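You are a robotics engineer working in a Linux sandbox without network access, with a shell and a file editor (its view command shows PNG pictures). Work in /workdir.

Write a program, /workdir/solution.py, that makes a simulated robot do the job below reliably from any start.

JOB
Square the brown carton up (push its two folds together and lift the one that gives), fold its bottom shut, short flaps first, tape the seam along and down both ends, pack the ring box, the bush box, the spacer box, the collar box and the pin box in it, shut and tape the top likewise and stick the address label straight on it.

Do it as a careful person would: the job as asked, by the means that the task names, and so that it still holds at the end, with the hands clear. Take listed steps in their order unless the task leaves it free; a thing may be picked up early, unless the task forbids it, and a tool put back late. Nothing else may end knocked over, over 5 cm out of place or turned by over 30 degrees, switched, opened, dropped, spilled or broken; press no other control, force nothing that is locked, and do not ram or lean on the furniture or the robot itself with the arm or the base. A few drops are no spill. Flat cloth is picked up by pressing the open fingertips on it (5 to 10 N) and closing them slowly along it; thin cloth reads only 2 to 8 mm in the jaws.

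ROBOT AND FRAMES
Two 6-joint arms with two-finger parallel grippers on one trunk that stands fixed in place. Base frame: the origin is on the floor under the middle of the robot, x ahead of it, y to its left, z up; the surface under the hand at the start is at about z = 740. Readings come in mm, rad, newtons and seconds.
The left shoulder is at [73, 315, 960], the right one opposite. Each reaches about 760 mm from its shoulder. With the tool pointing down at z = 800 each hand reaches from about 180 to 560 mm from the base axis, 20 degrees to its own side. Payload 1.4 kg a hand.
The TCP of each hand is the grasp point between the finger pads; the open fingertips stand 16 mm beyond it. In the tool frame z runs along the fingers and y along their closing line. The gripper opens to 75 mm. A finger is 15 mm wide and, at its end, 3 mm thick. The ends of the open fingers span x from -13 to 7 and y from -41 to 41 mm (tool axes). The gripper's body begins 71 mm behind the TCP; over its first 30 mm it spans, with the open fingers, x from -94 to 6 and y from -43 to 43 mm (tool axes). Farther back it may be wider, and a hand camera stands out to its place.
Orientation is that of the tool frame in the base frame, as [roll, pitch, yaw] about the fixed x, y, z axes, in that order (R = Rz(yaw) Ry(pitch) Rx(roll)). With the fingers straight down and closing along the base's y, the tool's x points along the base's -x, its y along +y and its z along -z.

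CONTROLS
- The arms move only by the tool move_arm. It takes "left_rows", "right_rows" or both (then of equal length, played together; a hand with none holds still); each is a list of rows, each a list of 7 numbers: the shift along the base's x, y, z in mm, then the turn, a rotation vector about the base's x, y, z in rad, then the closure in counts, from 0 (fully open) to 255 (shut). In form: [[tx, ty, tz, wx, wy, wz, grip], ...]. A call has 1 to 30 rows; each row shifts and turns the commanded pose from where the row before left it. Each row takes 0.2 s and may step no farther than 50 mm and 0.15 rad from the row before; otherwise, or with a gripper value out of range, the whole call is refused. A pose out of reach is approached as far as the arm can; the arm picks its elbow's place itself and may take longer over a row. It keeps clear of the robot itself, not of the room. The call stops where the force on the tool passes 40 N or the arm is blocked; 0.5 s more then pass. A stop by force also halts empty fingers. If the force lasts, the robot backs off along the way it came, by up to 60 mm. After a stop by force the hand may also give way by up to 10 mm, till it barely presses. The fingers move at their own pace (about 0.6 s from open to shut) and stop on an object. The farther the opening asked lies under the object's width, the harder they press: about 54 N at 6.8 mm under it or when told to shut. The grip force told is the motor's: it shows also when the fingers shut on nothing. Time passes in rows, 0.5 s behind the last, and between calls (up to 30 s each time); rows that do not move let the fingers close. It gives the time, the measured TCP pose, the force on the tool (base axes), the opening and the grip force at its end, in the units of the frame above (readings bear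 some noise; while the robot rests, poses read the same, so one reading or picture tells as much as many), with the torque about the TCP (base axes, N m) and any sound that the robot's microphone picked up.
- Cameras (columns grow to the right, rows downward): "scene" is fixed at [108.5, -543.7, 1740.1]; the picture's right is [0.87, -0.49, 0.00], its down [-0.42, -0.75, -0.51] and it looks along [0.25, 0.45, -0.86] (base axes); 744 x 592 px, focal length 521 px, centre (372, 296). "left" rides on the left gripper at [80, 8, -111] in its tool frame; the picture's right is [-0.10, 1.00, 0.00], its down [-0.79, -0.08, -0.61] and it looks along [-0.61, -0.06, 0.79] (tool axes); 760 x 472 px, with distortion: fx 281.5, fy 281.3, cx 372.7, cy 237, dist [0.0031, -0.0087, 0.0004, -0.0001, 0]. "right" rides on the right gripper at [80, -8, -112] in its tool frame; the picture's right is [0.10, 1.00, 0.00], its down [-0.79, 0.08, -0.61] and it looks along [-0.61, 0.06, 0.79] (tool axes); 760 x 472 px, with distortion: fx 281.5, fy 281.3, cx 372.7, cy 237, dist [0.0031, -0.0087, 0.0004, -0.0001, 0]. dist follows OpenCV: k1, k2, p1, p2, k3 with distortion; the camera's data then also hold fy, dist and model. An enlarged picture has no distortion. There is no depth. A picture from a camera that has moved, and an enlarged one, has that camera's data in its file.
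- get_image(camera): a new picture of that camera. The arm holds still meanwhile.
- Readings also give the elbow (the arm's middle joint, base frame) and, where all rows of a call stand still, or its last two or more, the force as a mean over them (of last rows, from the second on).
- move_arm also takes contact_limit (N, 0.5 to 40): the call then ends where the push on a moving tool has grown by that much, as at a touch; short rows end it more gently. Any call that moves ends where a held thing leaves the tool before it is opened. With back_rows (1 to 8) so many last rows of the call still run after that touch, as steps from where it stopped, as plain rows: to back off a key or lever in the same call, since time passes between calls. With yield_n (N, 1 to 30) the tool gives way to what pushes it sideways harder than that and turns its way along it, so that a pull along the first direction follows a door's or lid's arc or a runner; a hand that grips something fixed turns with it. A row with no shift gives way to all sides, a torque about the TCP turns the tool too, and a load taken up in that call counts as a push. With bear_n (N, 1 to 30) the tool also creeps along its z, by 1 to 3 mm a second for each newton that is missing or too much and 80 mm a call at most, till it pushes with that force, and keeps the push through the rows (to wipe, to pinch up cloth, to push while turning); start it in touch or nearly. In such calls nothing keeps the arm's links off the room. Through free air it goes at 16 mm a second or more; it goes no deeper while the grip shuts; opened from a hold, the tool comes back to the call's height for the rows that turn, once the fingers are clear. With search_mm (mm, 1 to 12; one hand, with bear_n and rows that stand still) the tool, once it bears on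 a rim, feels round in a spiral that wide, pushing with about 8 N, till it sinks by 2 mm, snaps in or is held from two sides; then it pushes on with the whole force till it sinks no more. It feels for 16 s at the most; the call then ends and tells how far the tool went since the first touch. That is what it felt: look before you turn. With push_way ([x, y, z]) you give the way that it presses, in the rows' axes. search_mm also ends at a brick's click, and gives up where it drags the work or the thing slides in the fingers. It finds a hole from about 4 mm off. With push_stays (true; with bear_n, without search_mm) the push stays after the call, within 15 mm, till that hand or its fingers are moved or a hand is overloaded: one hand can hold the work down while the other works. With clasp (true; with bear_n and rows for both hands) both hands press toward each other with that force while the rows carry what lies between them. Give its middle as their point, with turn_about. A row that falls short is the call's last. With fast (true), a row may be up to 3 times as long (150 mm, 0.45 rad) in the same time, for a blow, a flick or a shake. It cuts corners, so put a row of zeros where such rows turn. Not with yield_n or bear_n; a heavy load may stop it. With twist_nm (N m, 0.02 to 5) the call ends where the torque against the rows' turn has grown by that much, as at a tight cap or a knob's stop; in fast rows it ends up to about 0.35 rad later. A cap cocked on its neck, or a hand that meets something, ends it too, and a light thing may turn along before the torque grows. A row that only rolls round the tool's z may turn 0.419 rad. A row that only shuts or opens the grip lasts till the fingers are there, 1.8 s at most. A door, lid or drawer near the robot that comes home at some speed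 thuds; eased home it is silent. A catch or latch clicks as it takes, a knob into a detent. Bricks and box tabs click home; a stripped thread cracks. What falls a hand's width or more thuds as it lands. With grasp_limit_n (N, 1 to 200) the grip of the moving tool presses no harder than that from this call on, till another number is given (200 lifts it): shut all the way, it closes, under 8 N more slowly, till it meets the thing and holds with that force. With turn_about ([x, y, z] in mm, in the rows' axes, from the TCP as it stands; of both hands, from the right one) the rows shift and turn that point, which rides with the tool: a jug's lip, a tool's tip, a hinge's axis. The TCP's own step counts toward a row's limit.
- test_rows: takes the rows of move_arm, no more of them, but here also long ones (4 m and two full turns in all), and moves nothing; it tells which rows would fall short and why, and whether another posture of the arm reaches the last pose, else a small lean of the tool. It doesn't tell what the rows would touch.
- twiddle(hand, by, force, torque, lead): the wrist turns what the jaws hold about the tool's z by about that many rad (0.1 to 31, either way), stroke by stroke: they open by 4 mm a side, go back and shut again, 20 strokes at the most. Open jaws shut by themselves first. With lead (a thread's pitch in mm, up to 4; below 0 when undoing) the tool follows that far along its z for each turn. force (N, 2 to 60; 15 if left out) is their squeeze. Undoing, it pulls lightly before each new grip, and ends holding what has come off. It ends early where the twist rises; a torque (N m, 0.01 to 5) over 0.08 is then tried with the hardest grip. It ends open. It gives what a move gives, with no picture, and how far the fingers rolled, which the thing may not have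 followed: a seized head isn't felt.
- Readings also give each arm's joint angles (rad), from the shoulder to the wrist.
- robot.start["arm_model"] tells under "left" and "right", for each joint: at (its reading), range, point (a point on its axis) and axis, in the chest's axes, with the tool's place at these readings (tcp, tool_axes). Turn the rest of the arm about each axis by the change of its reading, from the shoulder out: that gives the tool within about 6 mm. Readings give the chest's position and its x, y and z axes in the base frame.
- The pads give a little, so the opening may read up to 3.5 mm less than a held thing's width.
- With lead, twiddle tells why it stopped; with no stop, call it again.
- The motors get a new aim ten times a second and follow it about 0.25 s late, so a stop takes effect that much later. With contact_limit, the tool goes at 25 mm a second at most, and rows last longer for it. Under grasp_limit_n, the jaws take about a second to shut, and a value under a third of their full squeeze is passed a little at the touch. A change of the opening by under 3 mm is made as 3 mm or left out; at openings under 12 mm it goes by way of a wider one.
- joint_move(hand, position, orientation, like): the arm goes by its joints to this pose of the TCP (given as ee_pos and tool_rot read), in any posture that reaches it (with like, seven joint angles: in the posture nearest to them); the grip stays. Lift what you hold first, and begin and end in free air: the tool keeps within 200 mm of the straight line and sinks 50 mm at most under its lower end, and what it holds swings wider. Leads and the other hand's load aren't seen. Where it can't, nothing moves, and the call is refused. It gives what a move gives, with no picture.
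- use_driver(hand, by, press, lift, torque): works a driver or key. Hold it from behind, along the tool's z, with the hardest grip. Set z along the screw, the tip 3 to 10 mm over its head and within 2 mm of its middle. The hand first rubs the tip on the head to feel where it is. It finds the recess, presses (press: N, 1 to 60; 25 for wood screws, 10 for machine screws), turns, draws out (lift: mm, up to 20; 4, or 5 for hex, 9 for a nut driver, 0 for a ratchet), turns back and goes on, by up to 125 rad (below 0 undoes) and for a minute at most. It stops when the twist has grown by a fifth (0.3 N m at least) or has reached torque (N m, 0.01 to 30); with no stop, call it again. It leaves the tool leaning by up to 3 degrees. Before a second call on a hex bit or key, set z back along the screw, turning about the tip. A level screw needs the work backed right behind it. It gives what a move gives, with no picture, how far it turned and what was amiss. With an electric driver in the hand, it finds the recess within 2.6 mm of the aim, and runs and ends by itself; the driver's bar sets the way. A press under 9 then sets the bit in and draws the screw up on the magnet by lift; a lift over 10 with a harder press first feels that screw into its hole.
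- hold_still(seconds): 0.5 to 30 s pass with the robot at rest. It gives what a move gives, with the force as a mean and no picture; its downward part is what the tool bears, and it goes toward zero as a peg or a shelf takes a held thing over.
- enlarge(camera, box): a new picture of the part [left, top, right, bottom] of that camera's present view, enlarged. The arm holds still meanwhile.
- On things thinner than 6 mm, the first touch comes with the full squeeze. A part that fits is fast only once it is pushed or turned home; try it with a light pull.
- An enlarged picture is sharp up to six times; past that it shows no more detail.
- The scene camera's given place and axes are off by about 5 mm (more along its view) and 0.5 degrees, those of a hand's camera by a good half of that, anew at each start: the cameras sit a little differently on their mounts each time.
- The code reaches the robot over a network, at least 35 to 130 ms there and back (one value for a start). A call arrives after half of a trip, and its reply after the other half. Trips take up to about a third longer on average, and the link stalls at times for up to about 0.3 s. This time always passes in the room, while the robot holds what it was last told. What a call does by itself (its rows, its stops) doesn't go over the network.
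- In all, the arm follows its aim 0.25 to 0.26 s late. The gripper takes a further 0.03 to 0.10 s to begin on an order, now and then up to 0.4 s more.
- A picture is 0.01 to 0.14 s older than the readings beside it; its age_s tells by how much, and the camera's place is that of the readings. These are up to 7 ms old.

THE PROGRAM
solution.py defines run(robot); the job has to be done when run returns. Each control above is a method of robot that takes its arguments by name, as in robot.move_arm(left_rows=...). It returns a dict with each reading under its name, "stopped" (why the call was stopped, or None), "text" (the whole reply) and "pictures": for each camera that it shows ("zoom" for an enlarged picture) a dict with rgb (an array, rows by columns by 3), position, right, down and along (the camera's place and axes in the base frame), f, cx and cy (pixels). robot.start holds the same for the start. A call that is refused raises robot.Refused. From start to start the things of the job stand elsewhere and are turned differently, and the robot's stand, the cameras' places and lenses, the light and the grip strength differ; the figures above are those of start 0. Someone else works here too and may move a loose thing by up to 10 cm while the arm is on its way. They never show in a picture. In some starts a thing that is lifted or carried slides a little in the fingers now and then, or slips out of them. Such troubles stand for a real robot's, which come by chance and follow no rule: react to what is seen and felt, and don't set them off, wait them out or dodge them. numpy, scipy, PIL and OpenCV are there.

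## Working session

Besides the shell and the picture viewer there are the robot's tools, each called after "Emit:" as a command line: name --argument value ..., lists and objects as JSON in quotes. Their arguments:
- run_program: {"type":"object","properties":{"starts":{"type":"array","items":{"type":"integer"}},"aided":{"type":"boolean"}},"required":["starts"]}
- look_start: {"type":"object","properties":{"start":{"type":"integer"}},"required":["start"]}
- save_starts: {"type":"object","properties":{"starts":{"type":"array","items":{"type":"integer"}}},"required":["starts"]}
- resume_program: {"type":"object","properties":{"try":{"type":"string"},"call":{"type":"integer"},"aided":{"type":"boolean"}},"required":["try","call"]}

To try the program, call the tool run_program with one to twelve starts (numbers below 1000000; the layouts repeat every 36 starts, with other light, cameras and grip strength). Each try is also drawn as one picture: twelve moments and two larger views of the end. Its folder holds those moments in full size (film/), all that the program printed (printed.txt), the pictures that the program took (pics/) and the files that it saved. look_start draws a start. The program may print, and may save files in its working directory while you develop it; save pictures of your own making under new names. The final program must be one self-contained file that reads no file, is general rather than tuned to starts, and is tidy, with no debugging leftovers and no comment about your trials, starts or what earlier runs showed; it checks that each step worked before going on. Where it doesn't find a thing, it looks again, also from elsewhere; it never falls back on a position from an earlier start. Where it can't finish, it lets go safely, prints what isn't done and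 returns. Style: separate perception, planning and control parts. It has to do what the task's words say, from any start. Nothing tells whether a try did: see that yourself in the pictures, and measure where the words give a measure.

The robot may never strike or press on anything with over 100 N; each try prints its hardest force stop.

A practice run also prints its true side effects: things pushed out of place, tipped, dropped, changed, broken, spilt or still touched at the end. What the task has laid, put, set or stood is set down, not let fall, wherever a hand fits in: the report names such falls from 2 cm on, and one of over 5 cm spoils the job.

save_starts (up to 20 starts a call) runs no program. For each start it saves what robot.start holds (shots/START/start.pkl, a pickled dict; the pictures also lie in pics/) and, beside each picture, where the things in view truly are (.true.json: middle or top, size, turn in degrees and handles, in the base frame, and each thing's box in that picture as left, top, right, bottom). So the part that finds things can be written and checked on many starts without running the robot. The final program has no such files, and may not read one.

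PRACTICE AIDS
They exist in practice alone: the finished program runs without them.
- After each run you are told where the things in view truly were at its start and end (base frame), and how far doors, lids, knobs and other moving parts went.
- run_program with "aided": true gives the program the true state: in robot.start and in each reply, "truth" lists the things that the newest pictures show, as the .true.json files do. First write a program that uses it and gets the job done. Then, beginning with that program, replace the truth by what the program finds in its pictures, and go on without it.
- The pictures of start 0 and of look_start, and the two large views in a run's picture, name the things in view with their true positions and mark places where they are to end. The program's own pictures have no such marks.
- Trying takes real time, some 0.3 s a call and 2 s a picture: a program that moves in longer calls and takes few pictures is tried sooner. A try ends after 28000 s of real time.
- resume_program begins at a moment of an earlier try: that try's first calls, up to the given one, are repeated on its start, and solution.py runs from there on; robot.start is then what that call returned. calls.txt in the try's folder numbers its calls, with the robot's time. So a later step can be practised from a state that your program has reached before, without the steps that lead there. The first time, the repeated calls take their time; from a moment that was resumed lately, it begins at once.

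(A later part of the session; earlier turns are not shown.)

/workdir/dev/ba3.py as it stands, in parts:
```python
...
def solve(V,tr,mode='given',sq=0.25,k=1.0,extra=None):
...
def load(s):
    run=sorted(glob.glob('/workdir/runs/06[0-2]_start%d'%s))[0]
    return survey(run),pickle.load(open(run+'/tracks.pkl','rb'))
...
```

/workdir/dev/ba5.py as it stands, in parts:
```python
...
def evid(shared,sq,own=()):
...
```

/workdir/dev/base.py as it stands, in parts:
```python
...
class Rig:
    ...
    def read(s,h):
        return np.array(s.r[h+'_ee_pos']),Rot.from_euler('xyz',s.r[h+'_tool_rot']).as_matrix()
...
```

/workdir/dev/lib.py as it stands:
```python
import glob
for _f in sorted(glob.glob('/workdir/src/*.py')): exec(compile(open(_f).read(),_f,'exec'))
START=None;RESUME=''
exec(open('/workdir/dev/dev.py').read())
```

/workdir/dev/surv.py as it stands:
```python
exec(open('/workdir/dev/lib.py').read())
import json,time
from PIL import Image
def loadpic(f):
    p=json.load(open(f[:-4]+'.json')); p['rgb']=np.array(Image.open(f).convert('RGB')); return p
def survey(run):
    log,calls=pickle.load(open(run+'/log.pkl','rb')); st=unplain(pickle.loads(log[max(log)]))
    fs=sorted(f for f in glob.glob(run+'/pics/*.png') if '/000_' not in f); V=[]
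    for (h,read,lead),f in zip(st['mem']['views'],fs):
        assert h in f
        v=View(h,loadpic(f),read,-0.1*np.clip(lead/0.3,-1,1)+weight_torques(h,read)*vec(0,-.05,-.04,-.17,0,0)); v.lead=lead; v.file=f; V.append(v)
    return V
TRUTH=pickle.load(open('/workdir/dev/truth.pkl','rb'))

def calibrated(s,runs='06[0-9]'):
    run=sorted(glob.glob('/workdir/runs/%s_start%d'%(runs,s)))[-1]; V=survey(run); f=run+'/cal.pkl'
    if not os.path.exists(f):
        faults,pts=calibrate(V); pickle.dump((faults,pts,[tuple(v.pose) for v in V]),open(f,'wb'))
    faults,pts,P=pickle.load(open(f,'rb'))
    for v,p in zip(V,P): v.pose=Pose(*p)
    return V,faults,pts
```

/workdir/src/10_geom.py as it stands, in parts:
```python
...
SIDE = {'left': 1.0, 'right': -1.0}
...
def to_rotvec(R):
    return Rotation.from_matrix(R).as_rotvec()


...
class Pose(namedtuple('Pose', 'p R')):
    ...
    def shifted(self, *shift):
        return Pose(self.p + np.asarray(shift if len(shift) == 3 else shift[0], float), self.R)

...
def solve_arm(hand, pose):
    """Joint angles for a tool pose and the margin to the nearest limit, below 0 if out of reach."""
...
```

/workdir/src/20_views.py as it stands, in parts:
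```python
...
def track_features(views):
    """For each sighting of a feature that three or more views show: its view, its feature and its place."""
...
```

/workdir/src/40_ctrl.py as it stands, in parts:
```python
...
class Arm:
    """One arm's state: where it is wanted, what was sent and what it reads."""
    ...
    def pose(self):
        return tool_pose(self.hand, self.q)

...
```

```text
truly, at the start (base frame, mm): brown carton middle [475.0, -15.0, 742.0], turned -90.0 degrees; ring box middle [326.0, 212.0, 760.0], turned 93.0 degrees; brown carton inside top [430.0, -15.0, 828.0], turned -90.0 degrees; bush box middle [494.0, 215.0, 757.0], turned 102.0 degrees; spacer box middle [473.0, 309.0, 755.0], turned -102.0 degrees; collar box middle [392.0, 140.0, 756.0], turned 87.0 degrees; pin box middle [408.0, -617.0, 754.0], turned -138.0 degrees; address label middle [625.0, 230.0, 815.0], turned -90.0 degrees; brown carton back bottom flap middle [381.0, -185.0, 752.0], turned to 0.0 degrees (shut 90.0, open 0.0); brown carton front bottom flap middle [381.0, -15.0, 742.0], turned to 0.0 degrees (shut 90.0, open 0.0); brown carton left bottom flap middle [385.0, 20.0, 749.0], turned to 0.0 degrees (shut 90.0, open 0.0); brown carton back wall middle [475.0, -185.0, 752.0], turned to 178.0 degrees (shut 90.0, open 0.0); brown carton left wall middle [475.0, 20.0, 749.0], turned to 2.0 degrees (shut 90.0, open 0.0); brown carton back top flap middle [569.0, -185.0, 752.0], turned to 0.0 degrees (shut 90.0, open 0.0); brown carton front top flap middle [569.0, -15.0, 742.0], turned to 0.0 degrees (shut 90.0, open 0.0); brown carton left top flap middle [565.0, 20.0, 749.0], turned to 0.0 degrees (shut 90.0, open 0.0)
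truly, at the end (base frame, mm): brown carton middle [475.0, -15.0, 742.0], turned -90.0 degrees; ring box middle [326.0, 212.0, 760.0], turned 93.0 degrees; brown carton inside top [430.0, -15.0, 828.0], turned -90.0 degrees; bush box middle [494.0, 215.0, 757.0], turned 102.0 degrees; spacer box middle [473.0, 309.0, 755.0], turned -102.0 degrees; collar box middle [392.0, 140.0, 756.0], turned 87.0 degrees; pin box middle [408.0, -617.0, 754.0], turned -138.0 degrees; address label middle [625.0, 230.0, 815.0], turned -90.0 degrees; brown carton back bottom flap middle [381.0, -185.0, 752.0], turned to 0.0 degrees (shut 90.0, open 0.0); brown carton front bottom flap middle [381.0, -15.0, 742.0], turned to 0.0 degrees (shut 90.0, open 0.0); brown carton left bottom flap middle [385.0, 20.0, 749.0], turned to 0.0 degrees (shut 90.0, open 0.0); brown carton back wall middle [475.0, -185.0, 752.0], turned to 178.0 degrees (shut 90.0, open 0.0); brown carton left wall middle [475.0, 20.0, 749.0], turned to 2.0 degrees (shut 90.0, open 0.0); brown carton back top flap middle [569.0, -185.0, 752.0], turned to 0.0 degrees (shut 90.0, open 0.0); brown carton front top flap middle [569.0, -15.0, 742.0], turned to 0.0 degrees (shut 90.0, open 0.0); brown carton left top flap middle [565.0, 20.0, 749.0], turned to 0.0 degrees (shut 90.0, open 0.0)
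truly, parts that move: brown carton back bottom flap turns from 90 (shut) to 0 (open) degrees: 0 at the start, 0 to 0 on the way, 0 at the end; brown carton front bottom flap turns from 90 (shut) to 0 (open) degrees: 0 at the start, 0 to 0 on the way, 0 at the end; brown carton left bottom flap turns from 90 (shut) to 0 (open) degrees: 0 at the start, 0 to 0 on the way, 0 at the end; brown carton back wall turns from 90 (shut) to 0 (open) degrees: 178 at the start, 178 to 178 on the way, 178 at the end; brown carton left wall turns from 90 (shut) to 0 (open) degrees: 2 at the start, 2 to 2 on the way, 2 at the end; brown carton back top flap turns from 90 (shut) to 0 (open) degrees: 0 at the start, 0 to 0 on the way, 0 at the end; brown carton front top flap turns from 90 (shut) to 0 (open) degrees: 0 at the start, 0 to 0 on the way, 0 at the end; brown carton left top flap turns from 90 (shut) to 0 (open) degrees: 0 at the start, 0 to 0 on the way, 0 at the end
Traceback (most recent call last):
  File "solution.py", line 1135, in run
    try: f(g)
         ~^^^
  File "solution.py", line 1175, in run
    for h in SIDE: g.home_command(h,g[h].pose.shifted(0,0,15))
                   ~~~~~~~~~~~~~~^^^^^^^^^^^^^^^^^^^^^^^^^^^^^
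  File "solution.py", line 932, in home_command
    self.call('joint_move', hand=hand, position=[float(v) for v in sent.p],
    ~~~~~~~~~^^^^^^^^^^^^^^^^^^^^^^^^^^^^^^^^^^^^^^^^^^^^^^^^^^^^^^^^^^^^^^
  File "solution.py", line 1092, in call
    r=Rig.call(s,name,**a); s.n+=1; s.t=r.get('time_s',s.t)
  File "solution.py", line 849, in call
    reply = getattr(self.robot, name)(**arguments)
Refused: it found no way there; nothing moved

start 16: the program ran to its end; ended at 80 s after 62 calls; force stops 0; side effects: none; picture: runs/061_start16/film.png
truly, at the start (base frame, mm): brown carton middle [327.0, 95.0, 742.0], turned -66.0 degrees; ring box middle [323.0, 397.0, 760.0], turned -2.0 degrees; brown carton inside top [286.0, 76.0, 828.0], turned -66.0 degrees; bush box middle [246.0, 360.0, 757.0], turned -1.0 degrees; spacer box middle [581.0, 177.0, 755.0], turned -19.0 degrees; collar box middle [422.0, 287.0, 756.0], turned 171.0 degrees; pin box middle [312.0, -482.0, 754.0], turned 8.0 degrees; address label middle [514.0, 297.0, 815.0], turned -85.0 degrees; brown carton back bottom flap middle [311.0, -99.0, 752.0], turned to 0.0 degrees (shut 90.0, open 0.0); brown carton front bottom flap middle [241.0, 56.0, 742.0], turned to 0.0 degrees (shut 90.0, open 0.0); brown carton left bottom flap middle [230.0, 89.0, 749.0], turned to 0.0 degrees (shut 90.0, open 0.0); brown carton back wall middle [397.0, -60.0, 752.0], turned to 178.0 degrees (shut 90.0, open 0.0); brown carton left wall middle [312.0, 127.0, 749.0], turned to 2.0 degrees (shut 90.0, open 0.0); brown carton back top flap middle [482.0, -21.0, 752.0], turned to 0.0 degrees (shut 90.0, open 0.0); brown carton front top flap middle [412.0, 133.0, 742.0], turned to 0.0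 degrees (shut 90.0, open 0.0); brown carton left top flap middle [394.0, 164.0, 749.0], turned to 0.0 degrees (shut 90.0, open 0.0)
truly, at the end (base frame, mm): brown carton middle [327.0, 95.0, 742.0], turned -66.0 degrees; ring box middle [323.0, 397.0, 760.0], turned -2.0 degrees; brown carton inside top [286.0, 76.0, 828.0], turned -66.0 degrees; bush box middle [246.0, 360.0, 757.0], turned -1.0 degrees; spacer box middle [581.0, 177.0, 755.0], turned -19.0 degrees; collar box middle [422.0, 287.0, 756.0], turned 171.0 degrees; pin box middle [312.0, -482.0, 754.0], turned 8.0 degrees; address label middle [514.0, 297.0, 815.0], turned -85.0 degrees; brown carton back bottom flap middle [311.0, -99.0, 752.0], turned to 0.0 degrees (shut 90.0, open 0.0); brown carton back wall middle [397.0, -60.0, 752.0], turned to 178.0 degrees (shut 90.0, open 0.0); label feeder middle [540.0, 299.0, 777.0], turned -85.0 degrees; delivery note pad middle [430.0, 520.0, 746.0], turned -93.0 degrees; brown carton back top flap middle [482.0, -21.0, 752.0], turned to 0.0 degrees (shut 90.0, open 0.0); brown carton front bottom flap middle [241.0, 56.0, 742.0], turned to 0.0 degrees (shut 90.0, open 0.0); red tape gun middle [421.0, -307.0, 769.0], turned -8.0 degrees; brown carton left bottom flap middle [230.0, 89.0, 749.0], turned to 0.0 degrees (shut 90.0, open 0.0)
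truly, parts that move: brown carton back bottom flap turns from 90 (shut) to 0 (open) degrees: 0 at the start, 0 to 0 on the way, 0 at the end; brown carton front bottom flap turns from 90 (shut) to 0 (open) degrees: 0 at the start, 0 to 0 on the way, 0 at the end; brown carton left bottom flap turns from 90 (shut) to 0 (open) degrees: 0 at the start, 0 to 0 on the way, 0 at the end; brown carton back wall turns from 90 (shut) to 0 (open) degrees: 178 at the start, 178 to 178 on the way, 178 at the end; brown carton left wall turns from 90 (shut) to 0 (open) degrees: 2 at the start, 2 to 2 on the way, 2 at the end; brown carton back top flap turns from 90 (shut) to 0 (open) degrees: 0 at the start, 0 to 0 on the way, 0 at the end; brown carton front top flap turns from 90 (shut) to 0 (open) degrees: 0 at the start, 0 to 0 on the way, 0 at the end; brown carton left top flap turns from 90 (shut) to 0 (open) degrees: 0 at the start, 0 to 0 on the way, 0 at the end

start 17: the program ran to its end; ended at 79 s after 62 calls; force stops 0; side effects: none; picture: runs/061_start17/film.png
truly, at the start (base frame, mm): brown carton middle [475.0, 85.0, 742.0], turned -90.0 degrees; ring box middle [385.0, 290.0, 760.0], turned -86.0 degrees; brown carton inside top [430.0, 85.0, 828.0], turned -90.0 degrees; bush box middle [352.0, 472.0, 757.0], turned -130.0 degrees; spacer box middle [521.0, 274.0, 755.0], turned -68.0 degrees; collar box middle [485.0, 371.0, 756.0], turned -82.0 degrees; pin box middle [439.0, -505.0, 754.0], turned -26.0 degrees; address label middle [625.0, 330.0, 815.0], turned -90.0 degrees; brown carton back bottom flap middle [381.0, -85.0, 752.0], turned to 0.0 degrees (shut 90.0, open 0.0); brown carton right bottom flap middle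 [385.0, -120.0, 745.0], turned to -0.0 degrees (shut 90.0, open 0.0); brown carton front bottom flap middle [381.0, 85.0, 742.0], turned to 0.0 degrees (shut 90.0, open 0.0); brown carton left bottom flap middle [385.0, 120.0, 749.0], turned to 0.0 degrees (shut 90.0, open 0.0); brown carton back wall middle [475.0, -85.0, 752.0], turned to 178.0 degrees (shut 90.0, open 0.0); brown carton left wall middle [475.0, 120.0, 749.0], turned to 2.0 degrees (shut 90.0, open 0.0); brown carton back top flap middle [569.0, -85.0, 752.0], turned to 0.0 degrees (shut 90.0, open 0.0); brown carton front top flap middle [569.0, 85.0, 742.0], turned to 0.0 degrees (shut 90.0, open 0.0)
truly, at the end (base frame, mm): brown carton middle [475.0, 85.0, 742.0], turned -90.0 degrees; ring box middle [385.0, 290.0, 760.0], turned -86.0 degrees; brown carton inside top [430.0, 85.0, 828.0], turned -90.0 degrees; bush box middle [352.0, 472.0, 757.0], turned -130.0 degrees; spacer box middle [521.0, 274.0, 755.0], turned -68.0 degrees; collar box middle [485.0, 371.0, 756.0], turned -82.0 degrees; address label middle [625.0, 330.0, 815.0], turned -90.0 degrees; brown carton back bottom flap middle [381.0, -85.0, 752.0], turned to 0.0 degrees (shut 90.0, open 0.0); brown carton back wall middle [475.0, -85.0, 752.0], turned to 178.0 degrees (shut 90.0, open 0.0); brown carton front bottom flap middle [381.0, 85.0, 742.0], turned to 0.0 degrees (shut 90.0, open 0.0); delivery note pad middle [530.0, 520.0, 746.0], turned -93.0 degrees; brown carton left bottom flap middle [385.0, 120.0, 749.0], turned to 0.0 degrees (shut 90.0, open 0.0); brown carton back top flap middle [569.0, -85.0, 752.0], turned to 0.0 degrees (shut 90.0, open 0.0); red tape gun middle [499.0, -323.0, 769.0], turned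 5.0 degrees; label feeder middle [651.0, 330.0, 777.0], turned -90.0 degrees; brown carton left wall middle [475.0, 120.0, 749.0], turned to 2.0 degrees (shut 90.0, open 0.0)
truly, parts that move: brown carton back bottom flap turns from 90 (shut) to 0 (open) degrees: 0 at the start, 0 to 0 on the way, 0 at the end; brown carton right bottom flap turns from 90 (shut) to 0 (open) degrees: -0 at the start, -0 to -0 on the way, -0 at the end; brown carton front bottom flap turns from 90 (shut) to 0 (open) degrees: 0 at the start, 0 to 0 on the way, 0 at the end; brown carton left bottom flap turns from 90 (shut) to 0 (open) degrees: 0 at the start, 0 to 0 on the way, 0 at the end; brown carton back wall turns from 90 (shut) to 0 (open) degrees: 178 at the start, 178 to 178 on the way, 178 at the end; brown carton left wall turns from 90 (shut) to 0 (open) degrees: 2 at the start, 2 to 2 on the way, 2 at the end; brown carton back top flap turns from 90 (shut) to 0 (open) degrees: 0 at the start, 0 to 0 on the way, 0 at the end; brown carton front top flap turns from 90 (shut) to 0 (open) degrees: 0 at the start, 0 to 0 on the way, 0 at the end

start 18: the program ran to its end; ended at 80 s after 62 calls; force stops 0; side effects: none; picture: runs/061_start18/film.png
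truly, at the start (base frame, mm): brown carton middle [442.0, 62.0, 742.0], turned -94.0 degrees; ring box middle [419.0, 287.0, 760.0], turned 177.0 degrees; brown carton inside top [397.0, 65.0, 828.0], turned -94.0 degrees; bush box middle [378.0, 390.0, 757.0], turned -138.0 degrees; spacer box middle [662.0, 208.0, 755.0], turned 53.0 degrees; collar box middle [538.0, 272.0, 756.0], turned -30.0 degrees; pin box middle [490.0, -479.0, 754.0], turned 179.0 degrees; address label middle [634.0, 328.0, 815.0], turned -93.0 degrees; brown carton back bottom flap middle [337.0, -101.0, 752.0], turned to 0.0 degrees (shut 90.0, open 0.0); brown carton right bottom flap middle [338.0, -136.0, 745.0], turned to -0.0 degrees (shut 90.0, open 0.0); brown carton front bottom flap middle [348.0, 68.0, 742.0], turned to 0.0 degrees (shut 90.0, open 0.0); brown carton back wall middle [430.0, -107.0, 752.0], turned to 178.0 degrees (shut 90.0, open 0.0); brown carton left bottom flap middle [354.0, 103.0, 749.0], turned to 0.0 degrees (shut 90.0, open 0.0); brown carton right wall middle [428.0, -143.0, 745.0], turned to 2.0 degrees (shut 90.0, open 0.0); brown carton left wall middle [444.0, 97.0, 749.0], turned to 2.0 degrees (shut 90.0, open 0.0); brown carton back top flap middle [524.0, -114.0, 752.0], turned to 0.0 degrees (shut 90.0, open 0.0)
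truly, at the end (base frame, mm): ring box middle [419.0, 287.0, 760.0], turned 177.0 degrees; brown carton inside top [397.0, 65.0, 828.0], turned -94.0 degrees; bush box middle [378.0, 390.0, 757.0], turned -138.0 degrees; spacer box middle [662.0, 208.0, 755.0], turned 53.0 degrees; collar box middle [538.0, 272.0, 756.0], turned -30.0 degrees; pin box middle [490.0, -479.0, 754.0], turned 179.0 degrees; address label middle [634.0, 328.0, 815.0], turned -93.0 degrees; brown carton back bottom flap middle [337.0, -101.0, 752.0], turned to 0.0 degrees (shut 90.0, open 0.0); brown carton right bottom flap middle [338.0, -136.0, 745.0], turned to -0.0 degrees (shut 90.0, open 0.0); brown carton back wall middle [430.0, -107.0, 752.0], turned to 178.0 degrees (shut 90.0, open 0.0); brown carton right wall middle [428.0, -143.0, 745.0], turned to 2.0 degrees (shut 90.0, open 0.0); brown carton back top flap middle [524.0, -114.0, 752.0], turned to 0.0 degrees (shut 90.0, open 0.0); brown carton right top flap middle [518.0, -148.0, 745.0], turned to -0.0 degrees (shut 90.0, open 0.0); brown carton front bottom flap middle [348.0, 68.0, 742.0], turned to 0.0 degrees (shut 90.0, open 0.0); brown carton left bottom flap middle [354.0, 103.0, 749.0], turned to 0.0 degrees (shut 90.0, open 0.0); delivery note pad middle [530.0, 520.0, 746.0], turned -93.0 degrees
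truly, parts that move: brown carton back bottom flap turns from 90 (shut) to 0 (open) degrees: 0 at the start, 0 to 0 on the way, 0 at the end; brown carton right bottom flap turns from 90 (shut) to 0 (open) degrees: -0 at the start, -0 to -0 on the way, -0 at the end; brown carton front bottom flap turns from 90 (shut) to 0 (open) degrees: 0 at the start, 0 to 0 on the way, 0 at the end; brown carton back wall turns from 90 (shut) to 0 (open) degrees: 178 at the start, 178 to 178 on the way, 178 at the end; brown carton left bottom flap turns from 90 (shut) to 0 (open) degrees: 0 at the start, 0 to 0 on the way, 0 at the end; brown carton right wall turns from 90 (shut) to 0 (open) degrees: 2 at the start, 2 to 2 on the way, 2 at the end; brown carton left wall turns from 90 (shut) to 0 (open) degrees: 2 at the start, 2 to 2 on the way, 2 at the end; brown carton back top flap turns from 90 (shut) to 0 (open) degrees: 0 at the start, 0 to 0 on the way, 0 at the end

start 19: the program ran to its end; ended at 79 s after 62 calls; force stops 0; side effects: none; picture: runs/061_start19/film.png
truly, at the start (base frame, mm): brown carton middle [418.0, 97.0, 742.0], turned -82.0 degrees; ring box middle [338.0, 322.0, 760.0], turned 149.0 degrees; brown carton inside top [374.0, 91.0, 828.0], turned -82.0 degrees; bush box middle [379.0, 465.0, 757.0], turned -93.0 degrees; spacer box middle [509.0, 288.0, 755.0], turned 125.0 degrees; collar box middle [536.0, 394.0, 756.0], turned -154.0 degrees; pin box middle [352.0, -443.0, 754.0], turned 99.0 degrees; address label middle [627.0, 302.0, 815.0], turned -93.0 degrees; brown carton left bottom flap middle [324.0, 120.0, 749.0], turned to 0.0 degrees (shut 90.0, open 0.0); brown carton left wall middle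 [413.0, 132.0, 749.0], turned to 2.0 degrees (shut 90.0, open 0.0); red tape gun middle [522.0, -284.0, 769.0], turned 12.0 degrees; brown carton front bottom flap middle [325.0, 84.0, 742.0], turned to 0.0 degrees (shut 90.0, open 0.0); brown carton left top flap middle [502.0, 145.0, 749.0], turned to 0.0 degrees (shut 90.0, open 0.0); brown carton right bottom flap middle [357.0, -118.0, 745.0], turned to -0.0 degrees (shut 90.0, open 0.0); delivery note pad middle [530.0, 520.0, 746.0], turned -93.0 degrees; brown carton back bottom flap middle [348.0, -84.0, 752.0], turned to 0.0 degrees (shut 90.0, open 0.0)
truly, at the end (base frame, mm): ring box middle [338.0, 322.0, 760.0], turned 149.0 degrees; brown carton inside top [374.0, 91.0, 828.0], turned -82.0 degrees; bush box middle [379.0, 465.0, 757.0], turned -93.0 degrees; spacer box middle [509.0, 288.0, 755.0], turned 125.0 degrees; collar box middle [536.0, 394.0, 756.0], turned -154.0 degrees; pin box middle [352.0, -443.0, 754.0], turned 99.0 degrees; address label middle [627.0, 302.0, 815.0], turned -93.0 degrees; brown carton back bottom flap middle [348.0, -84.0, 752.0], turned to 0.0 degrees (shut 90.0, open 0.0); brown carton back wall middle [441.0, -71.0, 752.0], turned to 178.0 degrees (shut 90.0, open 0.0); brown carton front bottom flap middle [325.0, 84.0, 742.0], turned to 0.0 degrees (shut 90.0, open 0.0); brown carton back top flap middle [534.0, -58.0, 752.0], turned to 0.0 degrees (shut 90.0, open 0.0); delivery note pad middle [530.0, 520.0, 746.0], turned -93.0 degrees; brown carton left bottom flap middle [324.0, 120.0, 749.0], turned to 0.0 degrees (shut 90.0, open 0.0); red tape gun middle [522.0, -284.0, 769.0], turned 12.0 degrees; brown carton left wall middle [413.0, 132.0, 749.0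], turned to 2.0 degrees (shut 90.0, open 0.0); brown carton left top flap middle [502.0, 145.0, 749.0], turned to 0.0 degrees (shut 90.0, open 0.0)
truly, parts that move: brown carton left bottom flap turns from 90 (shut) to 0 (open) degrees: 0 at the start, 0 to 0 on the way, 0 at the end; brown carton left wall turns from 90 (shut) to 0 (open) degrees: 2 at the start, 2 to 2 on the way, 2 at the end; brown carton front bottom flap turns from 90 (shut) to 0 (open) degrees: 0 at the start, 0 to 0 on the way, 0 at the end; brown carton left top flap turns from 90 (shut) to 0 (open) degrees: 0 at the start, 0 to 0 on the way, 0 at the end; brown carton right bottom flap turns from 90 (shut) to 0 (open) degrees: -0 at the start, -0 to -0 on the way, -0 at the end; brown carton back bottom flap turns from 90 (shut) to 0 (open) degrees: 0 at the start, 0 to 0 on the way, 0 at the end; brown carton front top flap turns from 90 (shut) to 0 (open) degrees: 0 at the start, 0 to 0 on the way, 0 at the end; brown carton back wall turns from 90 (shut) to 0 (open) degrees: 178 at the start, 178 to 178 on the way, 178 at the end

start 20: the program ran to its end; ended at 0 s after 1 calls; force stops 0; side effects: none; picture: runs/061_start20/film.png
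truly, at the start (base frame, mm): brown carton middle [475.0, 35.0, 742.0], turned -90.0 degrees; ring box middle [414.0, 338.0, 760.0], turned -42.0 degrees; brown carton inside top [430.0, 35.0, 828.0], turned -90.0 degrees; bush box middle [318.0, 325.0, 757.0], turned 21.0 degrees; spacer box middle [679.0, 63.0, 755.0], turned 90.0 degrees; collar box middle [660.0, 167.0, 756.0], turned 77.0 degrees; pin box middle [439.0, -548.0, 754.0], turned 110.0 degrees; address label middle [625.0, 280.0, 815.0], turned -90.0 degrees; brown carton back bottom flap middle [381.0, -135.0, 752.0], turned to 0.0 degrees (shut 90.0, open 0.0); brown carton front bottom flap middle [381.0, 35.0, 742.0], turned to 0.0 degrees (shut 90.0, open 0.0); brown carton back wall middle [475.0, -135.0, 752.0], turned to 178.0 degrees (shut 90.0, open 0.0); brown carton left bottom flap middle [385.0, 70.0, 749.0], turned to 0.0 degrees (shut 90.0, open 0.0); brown carton left wall middle [475.0, 70.0, 749.0], turned to 2.0 degrees (shut 90.0, open 0.0); brown carton back top flap middle [569.0, -135.0, 752.0], turned to 0.0 degrees (shut 90.0, open 0.0); brown carton front top flap middle [569.0, 35.0, 742.0], turned to 0.0 degrees (shut 90.0, open 0.0); brown carton left top flap middle [565.0, 70.0, 749.0], turned to 0.0 degrees (shut 90.0, open 0.0)
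truly, at the end (base frame, mm): brown carton middle [475.0, 35.0, 742.0], turned -90.0 degrees; ring box middle [414.0, 338.0, 760.0], turned -42.0 degrees; brown carton inside top [430.0, 35.0, 828.0], turned -90.0 degrees; bush box middle [318.0, 325.0, 757.0], turned 21.0 degrees; spacer box middle [679.0, 63.0, 755.0], turned 90.0 degrees; collar box middle [660.0, 167.0, 756.0], turned 77.0 degrees; pin box middle [439.0, -548.0, 754.0], turned 110.0 degrees; address label middle [625.0, 280.0, 815.0], turned -90.0 degrees; brown carton back bottom flap middle [381.0, -135.0, 752.0], turned to 0.0 degrees (shut 90.0, open 0.0); brown carton front bottom flap middle [381.0, 35.0, 742.0], turned to 0.0 degrees (shut 90.0, open 0.0); brown carton back wall middle [475.0, -135.0, 752.0], turned to 178.0 degrees (shut 90.0, open 0.0); brown carton left bottom flap middle [385.0, 70.0, 749.0], turned to 0.0 degrees (shut 90.0, open 0.0); brown carton left wall middle [475.0, 70.0, 749.0], turned to 2.0 degrees (shut 90.0, open 0.0); brown carton back top flap middle [569.0, -135.0, 752.0], turned to 0.0 degrees (shut 90.0, open 0.0); brown carton front top flap middle [569.0, 35.0, 742.0], turned to 0.0 degrees (shut 90.0, open 0.0); brown carton left top flap middle [565.0, 70.0, 749.0], turned to 0.0 degrees (shut 90.0, open 0.0)
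truly, parts that move: brown carton back bottom flap turns from 90 (shut) to 0 (open) degrees: 0 at the start, 0 to 0 on the way, 0 at the end; brown carton front bottom flap turns from 90 (shut) to 0 (open) degrees: 0 at the start, 0 to 0 on the way, 0 at the end; brown carton back wall turns from 90 (shut) to 0 (open) degrees: 178 at the start, 178 to 178 on the way, 178 at the end; brown carton left bottom flap turns from 90 (shut) to 0 (open) degrees: 0 at the start, 0 to 0 on the way, 0 at the end; brown carton left wall turns from 90 (shut) to 0 (open) degrees: 2 at the start, 2 to 2 on the way, 2 at the end; brown carton back top flap turns from 90 (shut) to 0 (open) degrees: 0 at the start, 0 to 0 on the way, 0 at the end; brown carton front top flap turns from 90 (shut) to 0 (open) degrees: 0 at the start, 0 to 0 on the way, 0 at the end; brown carton left top flap turns from 90 (shut) to 0 (open) degrees: 0 at the start, 0 to 0 on the way, 0 at the end
Traceback (most recent call last):
  File "solution.py", line 1135, in run
    try: f(g)
         ~^^^
  File "solution.py", line 1175, in run
    for h in SIDE: g.home_command(h,g[h].pose.shifted(0,0,15))
                   ~~~~~~~~~~~~~~^^^^^^^^^^^^^^^^^^^^^^^^^^^^^
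  File "solution.py", line 932, in home_command
    self.call('joint_move', hand=hand, position=[float(v) for v in sent.p],
    ~~~~~~~~~^^^^^^^^^^^^^^^^^^^^^^^^^^^^^^^^^^^^^^^^^^^^^^^^^^^^^^^^^^^^^^
  File "solution.py", line 1092, in call
    r=Rig.call(s,name,**a); s.n+=1; s.t=r.get('time_s',s.t)
  File "solution.py", line 849, in call
    reply = getattr(self.robot, name)(**arguments)
Refused: it found no way there; nothing moved

start 21: the program ran to its end; ended at 77 s after 62 calls; force stops 0; side effects: none; picture: runs/061_start21/film.png
truly, at the start (base frame, mm): brown carton middle [436.0, 29.0, 742.0], turned -65.0 degrees; ring box middle [362.0, 227.0, 760.0], turned -179.0 degrees; brown carton inside top [395.0, 10.0, 828.0], turned -65.0 degrees; bush box middle [344.0, 376.0, 757.0], turned -152.0 degrees; spacer box middle [447.0, 222.0, 755.0], turned -88.0 degrees; collar box middle [514.0, 312.0, 756.0], turned 99.0 degrees; pin box middle [427.0, -573.0, 754.0], turned 158.0 degrees; address label middle [632.0, 319.0, 815.0], turned -86.0 degrees; brown carton left wall middle [421.0, 61.0, 749.0], turned to 2.0 degrees (shut 90.0, open 0.0); brown carton left bottom flap middle [340.0, 23.0, 749.0], turned to 0.0 degrees (shut 90.0, open 0.0); brown carton front bottom flap middle [351.0, -10.0, 742.0], turned to 0.0 degrees (shut 90.0, open 0.0); brown carton left top flap middle [503.0, 98.0, 749.0], turned to 0.0 degrees (shut 90.0, open 0.0); brown carton back bottom flap middle [421.0, -165.0, 752.0], turned to 0.0 degrees (shut 90.0, open 0.0); brown carton front top flap middle [521.0, 68.0, 742.0], turned to 0.0 degrees (shut 90.0, open 0.0); brown carton right bottom flap middle [439.0, -195.0, 745.0],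 turned to -0.0 degrees (shut 90.0, open 0.0); brown carton back wall middle [507.0, -126.0, 752.0], turned to 178.0 degrees (shut 90.0, open 0.0)
truly, at the end (base frame, mm): ring box middle [362.0, 227.0, 760.0], turned -179.0 degrees; brown carton inside top [395.0, 10.0, 828.0], turned -65.0 degrees; bush box middle [344.0, 376.0, 757.0], turned -152.0 degrees; spacer box middle [447.0, 222.0, 755.0], turned -88.0 degrees; collar box middle [514.0, 312.0, 756.0], turned 99.0 degrees; pin box middle [427.0, -573.0, 754.0], turned 158.0 degrees; address label middle [632.0, 319.0, 815.0], turned -86.0 degrees; brown carton back bottom flap middle [421.0, -165.0, 752.0], turned to 0.0 degrees (shut 90.0, open 0.0); brown carton front bottom flap middle [351.0, -10.0, 742.0], turned to 0.0 degrees (shut 90.0, open 0.0); brown carton left bottom flap middle [340.0, 23.0, 749.0], turned to 0.0 degrees (shut 90.0, open 0.0); brown carton right bottom flap middle [439.0, -195.0, 745.0], turned to -0.0 degrees (shut 90.0, open 0.0); brown carton back wall middle [507.0, -126.0, 752.0], turned to 178.0 degrees (shut 90.0, open 0.0); brown carton left wall middle [421.0, 61.0, 749.0], turned to 2.0 degrees (shut 90.0, open 0.0); delivery note pad middle [530.0, 470.0, 746.0], turned -93.0 degrees; label feeder middle [658.0, 321.0, 777.0], turned -86.0 degrees; brown carton back top flap middle [592.0, -87.0, 752.0], turned to 0.0 degrees (shut 90.0, open 0.0)
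truly, parts that move: brown carton left wall turns from 90 (shut) to 0 (open) degrees: 2 at the start, 2 to 2 on the way, 2 at the end; brown carton left bottom flap turns from 90 (shut) to 0 (open) degrees: 0 at the start, 0 to 0 on the way, 0 at the end; brown carton front bottom flap turns from 90 (shut) to 0 (open) degrees: 0 at the start, 0 to 0 on the way, 0 at the end; brown carton left top flap turns from 90 (shut) to 0 (open) degrees: 0 at the start, 0 to 0 on the way, 0 at the end; brown carton back bottom flap turns from 90 (shut) to 0 (open) degrees: 0 at the start, 0 to 0 on the way, 0 at the end; brown carton front top flap turns from 90 (shut) to 0 (open) degrees: 0 at the start, 0 to 0 on the way, 0 at the end; brown carton right bottom flap turns from 90 (shut) to 0 (open) degrees: -0 at the start, -0 to -0 on the way, -0 at the end; brown carton back wall turns from 90 (shut) to 0 (open) degrees: 178 at the start, 178 to 178 on the way, 178 at the end

start 22: the program ran to its end; ended at 82 s after 62 calls; force stops 0; side effects: none; picture: runs/061_start22/film.png
truly, at the start (base frame, mm): brown carton middle [425.0, 35.0, 742.0], turned -90.0 degrees; ring box middle [308.0, 230.0, 760.0], turned 40.0 degrees; brown carton inside top [380.0, 35.0, 828.0], turned -90.0 degrees; bush box middle [343.0, 436.0, 757.0], turned 103.0 degrees; spacer box middle [461.0, 226.0, 755.0], turned 179.0 degrees; collar box middle [459.0, 367.0, 756.0], turned 108.0 degrees; pin box middle [291.0, -564.0, 754.0], turned -122.0 degrees; address label middle [575.0, 280.0, 815.0], turned -90.0 degrees; brown carton back bottom flap middle [331.0, -135.0, 752.0], turned to 0.0 degrees (shut 90.0, open 0.0); brown carton back wall middle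 [425.0, -135.0, 752.0], turned to 178.0 degrees (shut 90.0, open 0.0); brown carton front bottom flap middle [331.0, 35.0, 742.0], turned to 0.0 degrees (shut 90.0, open 0.0); brown carton left bottom flap middle [335.0, 70.0, 749.0], turned to 0.0 degrees (shut 90.0, open 0.0); brown carton left wall middle [425.0, 70.0, 749.0], turned to 2.0 degrees (shut 90.0, open 0.0); brown carton back top flap middle [519.0, -135.0, 752.0], turned to 0.0 degrees (shut 90.0, open 0.0); delivery note pad middle [480.0, 470.0, 746.0], turned -93.0 degrees; brown carton front top flap middle [519.0, 35.0, 742.0], turned to 0.0 degrees (shut 90.0, open 0.0)
truly, at the end (base frame, mm): ring box middle [308.0, 230.0, 760.0], turned 40.0 degrees; brown carton inside top [380.0, 35.0, 828.0], turned -90.0 degrees; bush box middle [343.0, 436.0, 757.0], turned 103.0 degrees; spacer box middle [461.0, 226.0, 755.0], turned 179.0 degrees; collar box middle [459.0, 367.0, 756.0], turned 108.0 degrees; pin box middle [291.0, -564.0, 754.0], turned -122.0 degrees; address label middle [575.0, 280.0, 815.0], turned -90.0 degrees; brown carton back bottom flap middle [331.0, -135.0, 752.0], turned to 0.0 degrees (shut 90.0, open 0.0); brown carton back wall middle [425.0, -135.0, 752.0], turned to 178.0 degrees (shut 90.0, open 0.0); delivery note pad middle [480.0, 470.0, 746.0], turned -93.0 degrees; brown carton front bottom flap middle [331.0, 35.0, 742.0], turned to 0.0 degrees (shut 90.0, open 0.0); brown carton left bottom flap middle [335.0, 70.0, 749.0], turned to 0.0 degrees (shut 90.0, open 0.0); brown carton back top flap middle [519.0, -135.0, 752.0], turned to 0.0 degrees (shut 90.0, open 0.0); label feeder middle [601.0, 280.0, 777.0], turned -90.0 degrees; brown carton left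 wall middle [425.0, 70.0, 749.0], turned to 2.0 degrees (shut 90.0, open 0.0); brown carton front top flap middle [519.0, 35.0, 742.0], turned to 0.0 degrees (shut 90.0, open 0.0)
truly, parts that move: brown carton back bottom flap turns from 90 (shut) to 0 (open) degrees: 0 at the start, 0 to 0 on the way, 0 at the end; brown carton back wall turns from 90 (shut) to 0 (open) degrees: 178 at the start, 178 to 178 on the way, 178 at the end; brown carton front bottom flap turns from 90 (shut) to 0 (open) degrees: 0 at the start, 0 to 0 on the way, 0 at the end; brown carton left bottom flap turns from 90 (shut) to 0 (open) degrees: 0 at the start, 0 to 0 on the way, 0 at the end; brown carton left wall turns from 90 (shut) to 0 (open) degrees: 2 at the start, 2 to 2 on the way, 2 at the end; brown carton back top flap turns from 90 (shut) to 0 (open) degrees: 0 at the start, 0 to 0 on the way, 0 at the end; brown carton front top flap turns from 90 (shut) to 0 (open) degrees: 0 at the start, 0 to 0 on the way, 0 at the end; brown carton left top flap turns from 90 (shut) to 0 (open) degrees: 0 at the start, 0 to 0 on the way, 0 at the end

start 23: the program ran to its end; ended at 77 s after 62 calls; force stops 0; side effects: none; picture: runs/061_start23/film.png
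truly, at the start (base frame, mm): brown carton middle [410.0, 47.0, 742.0], turned -94.0 degrees; ring box middle [264.0, 212.0, 760.0], turned -83.0 degrees; brown carton inside top [365.0, 50.0, 828.0], turned -94.0 degrees; bush box middle [262.0, 460.0, 757.0], turned 39.0 degrees; spacer box middle [405.0, 247.0, 755.0], turned -28.0 degrees; collar box middle [301.0, 323.0, 756.0], turned -87.0 degrees; pin box middle [323.0, -506.0, 754.0], turned 132.0 degrees; address label middle [522.0, 280.0, 815.0], turned -97.0 degrees; brown carton back bottom flap middle [305.0, -116.0, 752.0], turned to 0.0 degrees (shut 90.0, open 0.0); brown carton right bottom flap middle [307.0, -152.0, 745.0], turned to -0.0 degrees (shut 90.0, open 0.0); brown carton back wall middle [399.0, -123.0, 752.0], turned to 178.0 degrees (shut 90.0, open 0.0); brown carton front bottom flap middle [316.0, 53.0, 742.0], turned to 0.0 degrees (shut 90.0, open 0.0); brown carton right wall middle [397.0, -158.0, 745.0], turned to 2.0 degrees (shut 90.0, open 0.0); brown carton left bottom flap middle [322.0, 88.0, 749.0], turned to 0.0 degrees (shut 90.0, open 0.0); label feeder middle [548.0, 277.0, 777.0], turned -97.0 degrees; brown carton left wall middle [412.0, 82.0, 749.0], turned to 2.0 degrees (shut 90.0, open 0.0)
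truly, at the end (base frame, mm): ring box middle [264.0, 212.0, 760.0], turned -83.0 degrees; brown carton inside top [365.0, 50.0, 828.0], turned -94.0 degrees; bush box middle [262.0, 460.0, 757.0], turned 39.0 degrees; spacer box middle [405.0, 247.0, 755.0], turned -28.0 degrees; collar box middle [301.0, 323.0, 756.0], turned -87.0 degrees; pin box middle [323.0, -506.0, 754.0], turned 132.0 degrees; address label middle [522.0, 280.0, 815.0], turned -97.0 degrees; brown carton back bottom flap middle [305.0, -116.0, 752.0], turned to 0.0 degrees (shut 90.0, open 0.0); brown carton right bottom flap middle [307.0, -152.0, 745.0], turned to -0.0 degrees (shut 90.0, open 0.0); brown carton back wall middle [399.0, -123.0, 752.0], turned to 178.0 degrees (shut 90.0, open 0.0); brown carton right wall middle [397.0, -158.0, 745.0], turned to 2.0 degrees (shut 90.0, open 0.0); delivery note pad middle [430.0, 470.0, 746.0], turned -93.0 degrees; brown carton back top flap middle [492.0, -129.0, 752.0], turned to 0.0 degrees (shut 90.0, open 0.0); brown carton right top flap middle [486.0, -163.0, 745.0], turned to -0.0 degrees (shut 90.0, open 0.0); label feeder middle [548.0, 277.0, 777.0], turned -97.0 degrees; brown carton front bottom flap middle [316.0, 53.0, 742.0], turned to 0.0 degrees (shut 90.0, open 0.0)
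truly, parts that move: brown carton back bottom flap turns from 90 (shut) to 0 (open) degrees: 0 at the start, 0 to 0 on the way, 0 at the end; brown carton right bottom flap turns from 90 (shut) to 0 (open) degrees: -0 at the start, -0 to -0 on the way, -0 at the end; brown carton back wall turns from 90 (shut) to 0 (open) degrees: 178 at the start, 178 to 178 on the way, 178 at the end; brown carton front bottom flap turns from 90 (shut) to 0 (open) degrees: 0 at the start, 0 to 0 on the way, 0 at the end; brown carton right wall turns from 90 (shut) to 0 (open) degrees: 2 at the start, 2 to 2 on the way, 2 at the end; brown carton left bottom flap turns from 90 (shut) to 0 (open) degrees: 0 at the start, 0 to 0 on the way, 0 at the end; brown carton left wall turns from 90 (shut) to 0 (open) degrees: 2 at the start, 2 to 2 on the way, 2 at the end; brown carton left top flap turns from 90 (shut) to 0 (open) degrees: 0 at the start, 0 to 0 on the way, 0 at the end
```

```bash
cd /workdir; cat > dev/t11.py <<'EOF'
exec(open('/workdir/dev/surv.py').read())
for s in range(36):
    st=pickle.load(open('/workdir/shots/%d/start.pkl'%s,'rb')); o=''
    for h in SIDE:
        a=Arm(h,st); o+=' %s %s m%.0f'%(a.read.round(0),a.pose.p.round(0),solve_arm(h,a.pose.shifted(0,0,15))[1])
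    if s in (15,20) or 'm-' in o or 'm0' in o or 'm1 ' in o+' ': print(s,o)
np.set_printoptions(precision=2)
V=survey('/workdir/runs/061_start12')
for h in SIDE: print(np.std([v.mount.p for v in V if v.hand==h],axis=0),np.std([np.degrees(to_rotvec(v.mount.R@V[h=='right'].mount.R.T)) for v in V if v.hand==h],axis=0))
EOF
python3 dev/t11.py
cat > dev/t12.py <<'EOF'
__name__='x'; exec(open('/workdir/dev/ba3.py').read())
D=[]
for s in map(int,sys.argv[2:]):
    V=survey('/workdir/runs/061_start%d'%s); tr=track_features(V); B=solve(V,tr,'given')
    D.append(dict(s=s,H=B.H,g=B.g,G=B.G,x=B.x,poses=[tuple(p) for p in B.poses],views=[(v.hand,v.read,v.lead,tuple(v.mount),tuple(v.cmount)) for v in V]))
pickle.dump(D,open('/workdir/dev/ba4_%s.pkl'%sys.argv[1],'wb'))
EOF
export OMP_NUM_THREADS=1; python3 dev/t12.py a 12 13 14 16 17 & python3 dev/t12.py b 18 19 21 22 23; wait
cat > dev/t6.py <<'EOF'
exec(open('/workdir/dev/ba5.py').read())
D=pickle.load(open('/workdir/dev/ba4_a.pkl','rb'))+pickle.load(open('/workdir/dev/ba4_b.pkl','rb'))
base=['flex','lead']
for sh,sq,own in ((base,[.05,.05,.05,.1,.1,.1],()),(base,[.03,.03,.03,.06,.06,.06],()),(base,[.04]*6,()),(base+['given'],[.04,.04,.04,.07,.07,.07],()),(base+['gsign'],[.04,.04,.04,.07,.07,.07],()),(base,[.04,.04,.04,.07,.07,.07],[('lead',.04)]),(base,[.04,.04,.04,.07,.07,.07],[('gain',.1)])):
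    e,b,sd=evid(sh,np.array(sq),own); print(sh,sq,own,'%.0f'%e,b)
print(sd)
EOF
python3 dev/t6.py
```

```text
1  [ 4. -1. 96. 85. 91.  4.] [ 279.  281. 1019.] m-0 [48. 23. 81. 75. 89. 47.] [269. -21. 956.] m9
3  [ 9.  4. 91. 85. 91.  8.] [ 301.  258. 1020.] m-0 [-17.   7. 103.  71.  91. -17.] [ 300. -390.  953.] m14
15  [-36.   6.  89.  85.  90. -36.] [ 253.  477. 1021.] m-1 [33. 18. 89. 73. 89. 32.] [ 312. -107.  956.] m11
20  [27. 10. 84. 86. 89. 27.] [ 294.  157. 1023.] m-2 [35. 22. 83. 75. 89. 34.] [319. -84. 955.] m10
27  [ -1.  -7. 103.  84.  91.  -1.] [ 253.  305. 1015.] m0 [-13.   8. 102.  71.  90. -12.] [ 309. -367.  954.] m13
28  [-50.   4.  91.  85.  90. -49.] [ 202.  520. 1019.] m-0 [47. 22. 84. 74. 90. 46.] [270. -31. 955.] m10
35  [ -9.  -3. 113.  70.  91. -10.] [268. 341. 955.] m14 [50. 27. 69. 83. 89. 49.] [269.  -0. 981.] m1
[0.41 0.35 0.41] [0.07 0.04 0.04]
[0.48 0.45 0.32] [0.06 0.05 0.06]
['flex', 'lead'] [0.05, 0.05, 0.05, 0.1, 0.1, 0.1] () 2051 [-0.05 -0.01 -0.2  -0.49 -0.87 -0.18 -0.05 -0.06 -0.05 -0.11 -0.06]
['flex', 'lead'] [0.03, 0.03, 0.03, 0.06, 0.06, 0.06] () 1912 [-0.06 -0.01 -0.21 -0.52 -0.96 -0.18 -0.05 -0.05 -0.04 -0.11 -0.06]
['flex', 'lead'] [0.04, 0.04, 0.04, 0.04, 0.04, 0.04] () 1902 [-0.06 -0.02 -0.21 -0.51 -0.96 -0.18 -0.05 -0.05 -0.04 -0.1  -0.06]
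['flex', 'lead', 'given'] [0.04, 0.04, 0.04, 0.07, 0.07, 0.07] () 1947 [-0.05 -0.   -0.21 -0.5  -0.95 -0.18 -0.05 -0.06 -0.04 -0.11 -0.06 -0.37 -0.14]
['flex', 'lead', 'gsign'] [0.04, 0.04, 0.04, 0.07, 0.07, 0.07] () 1946 [-0.05  0.   -0.21 -0.38 -0.05 -0.18 -0.05 -0.06 -0.04 -0.1  -0.06 -0.04 -0.05 -0.06]
['flex', 'lead'] [0.04, 0.04, 0.04, 0.07, 0.07, 0.07] [('lead', 0.04)] 1994 [-0.05 -0.   -0.21 -0.5  -0.95 -0.18 -0.05 -0.06 -0.04 -0.11 -0.06]
['flex', 'lead'] [0.04, 0.04, 0.04, 0.07, 0.07, 0.07] [('gain', 0.1)] 1985 [-0.05 -0.01 -0.24 -0.49 -0.4  -0.18 -0.05 -0.05 -0.04 -0.11 -0.06]
[0.01 0.02 0.03 0.06 0.66 0.01 0.01 0.01 0.01 0.01 0.01]
```

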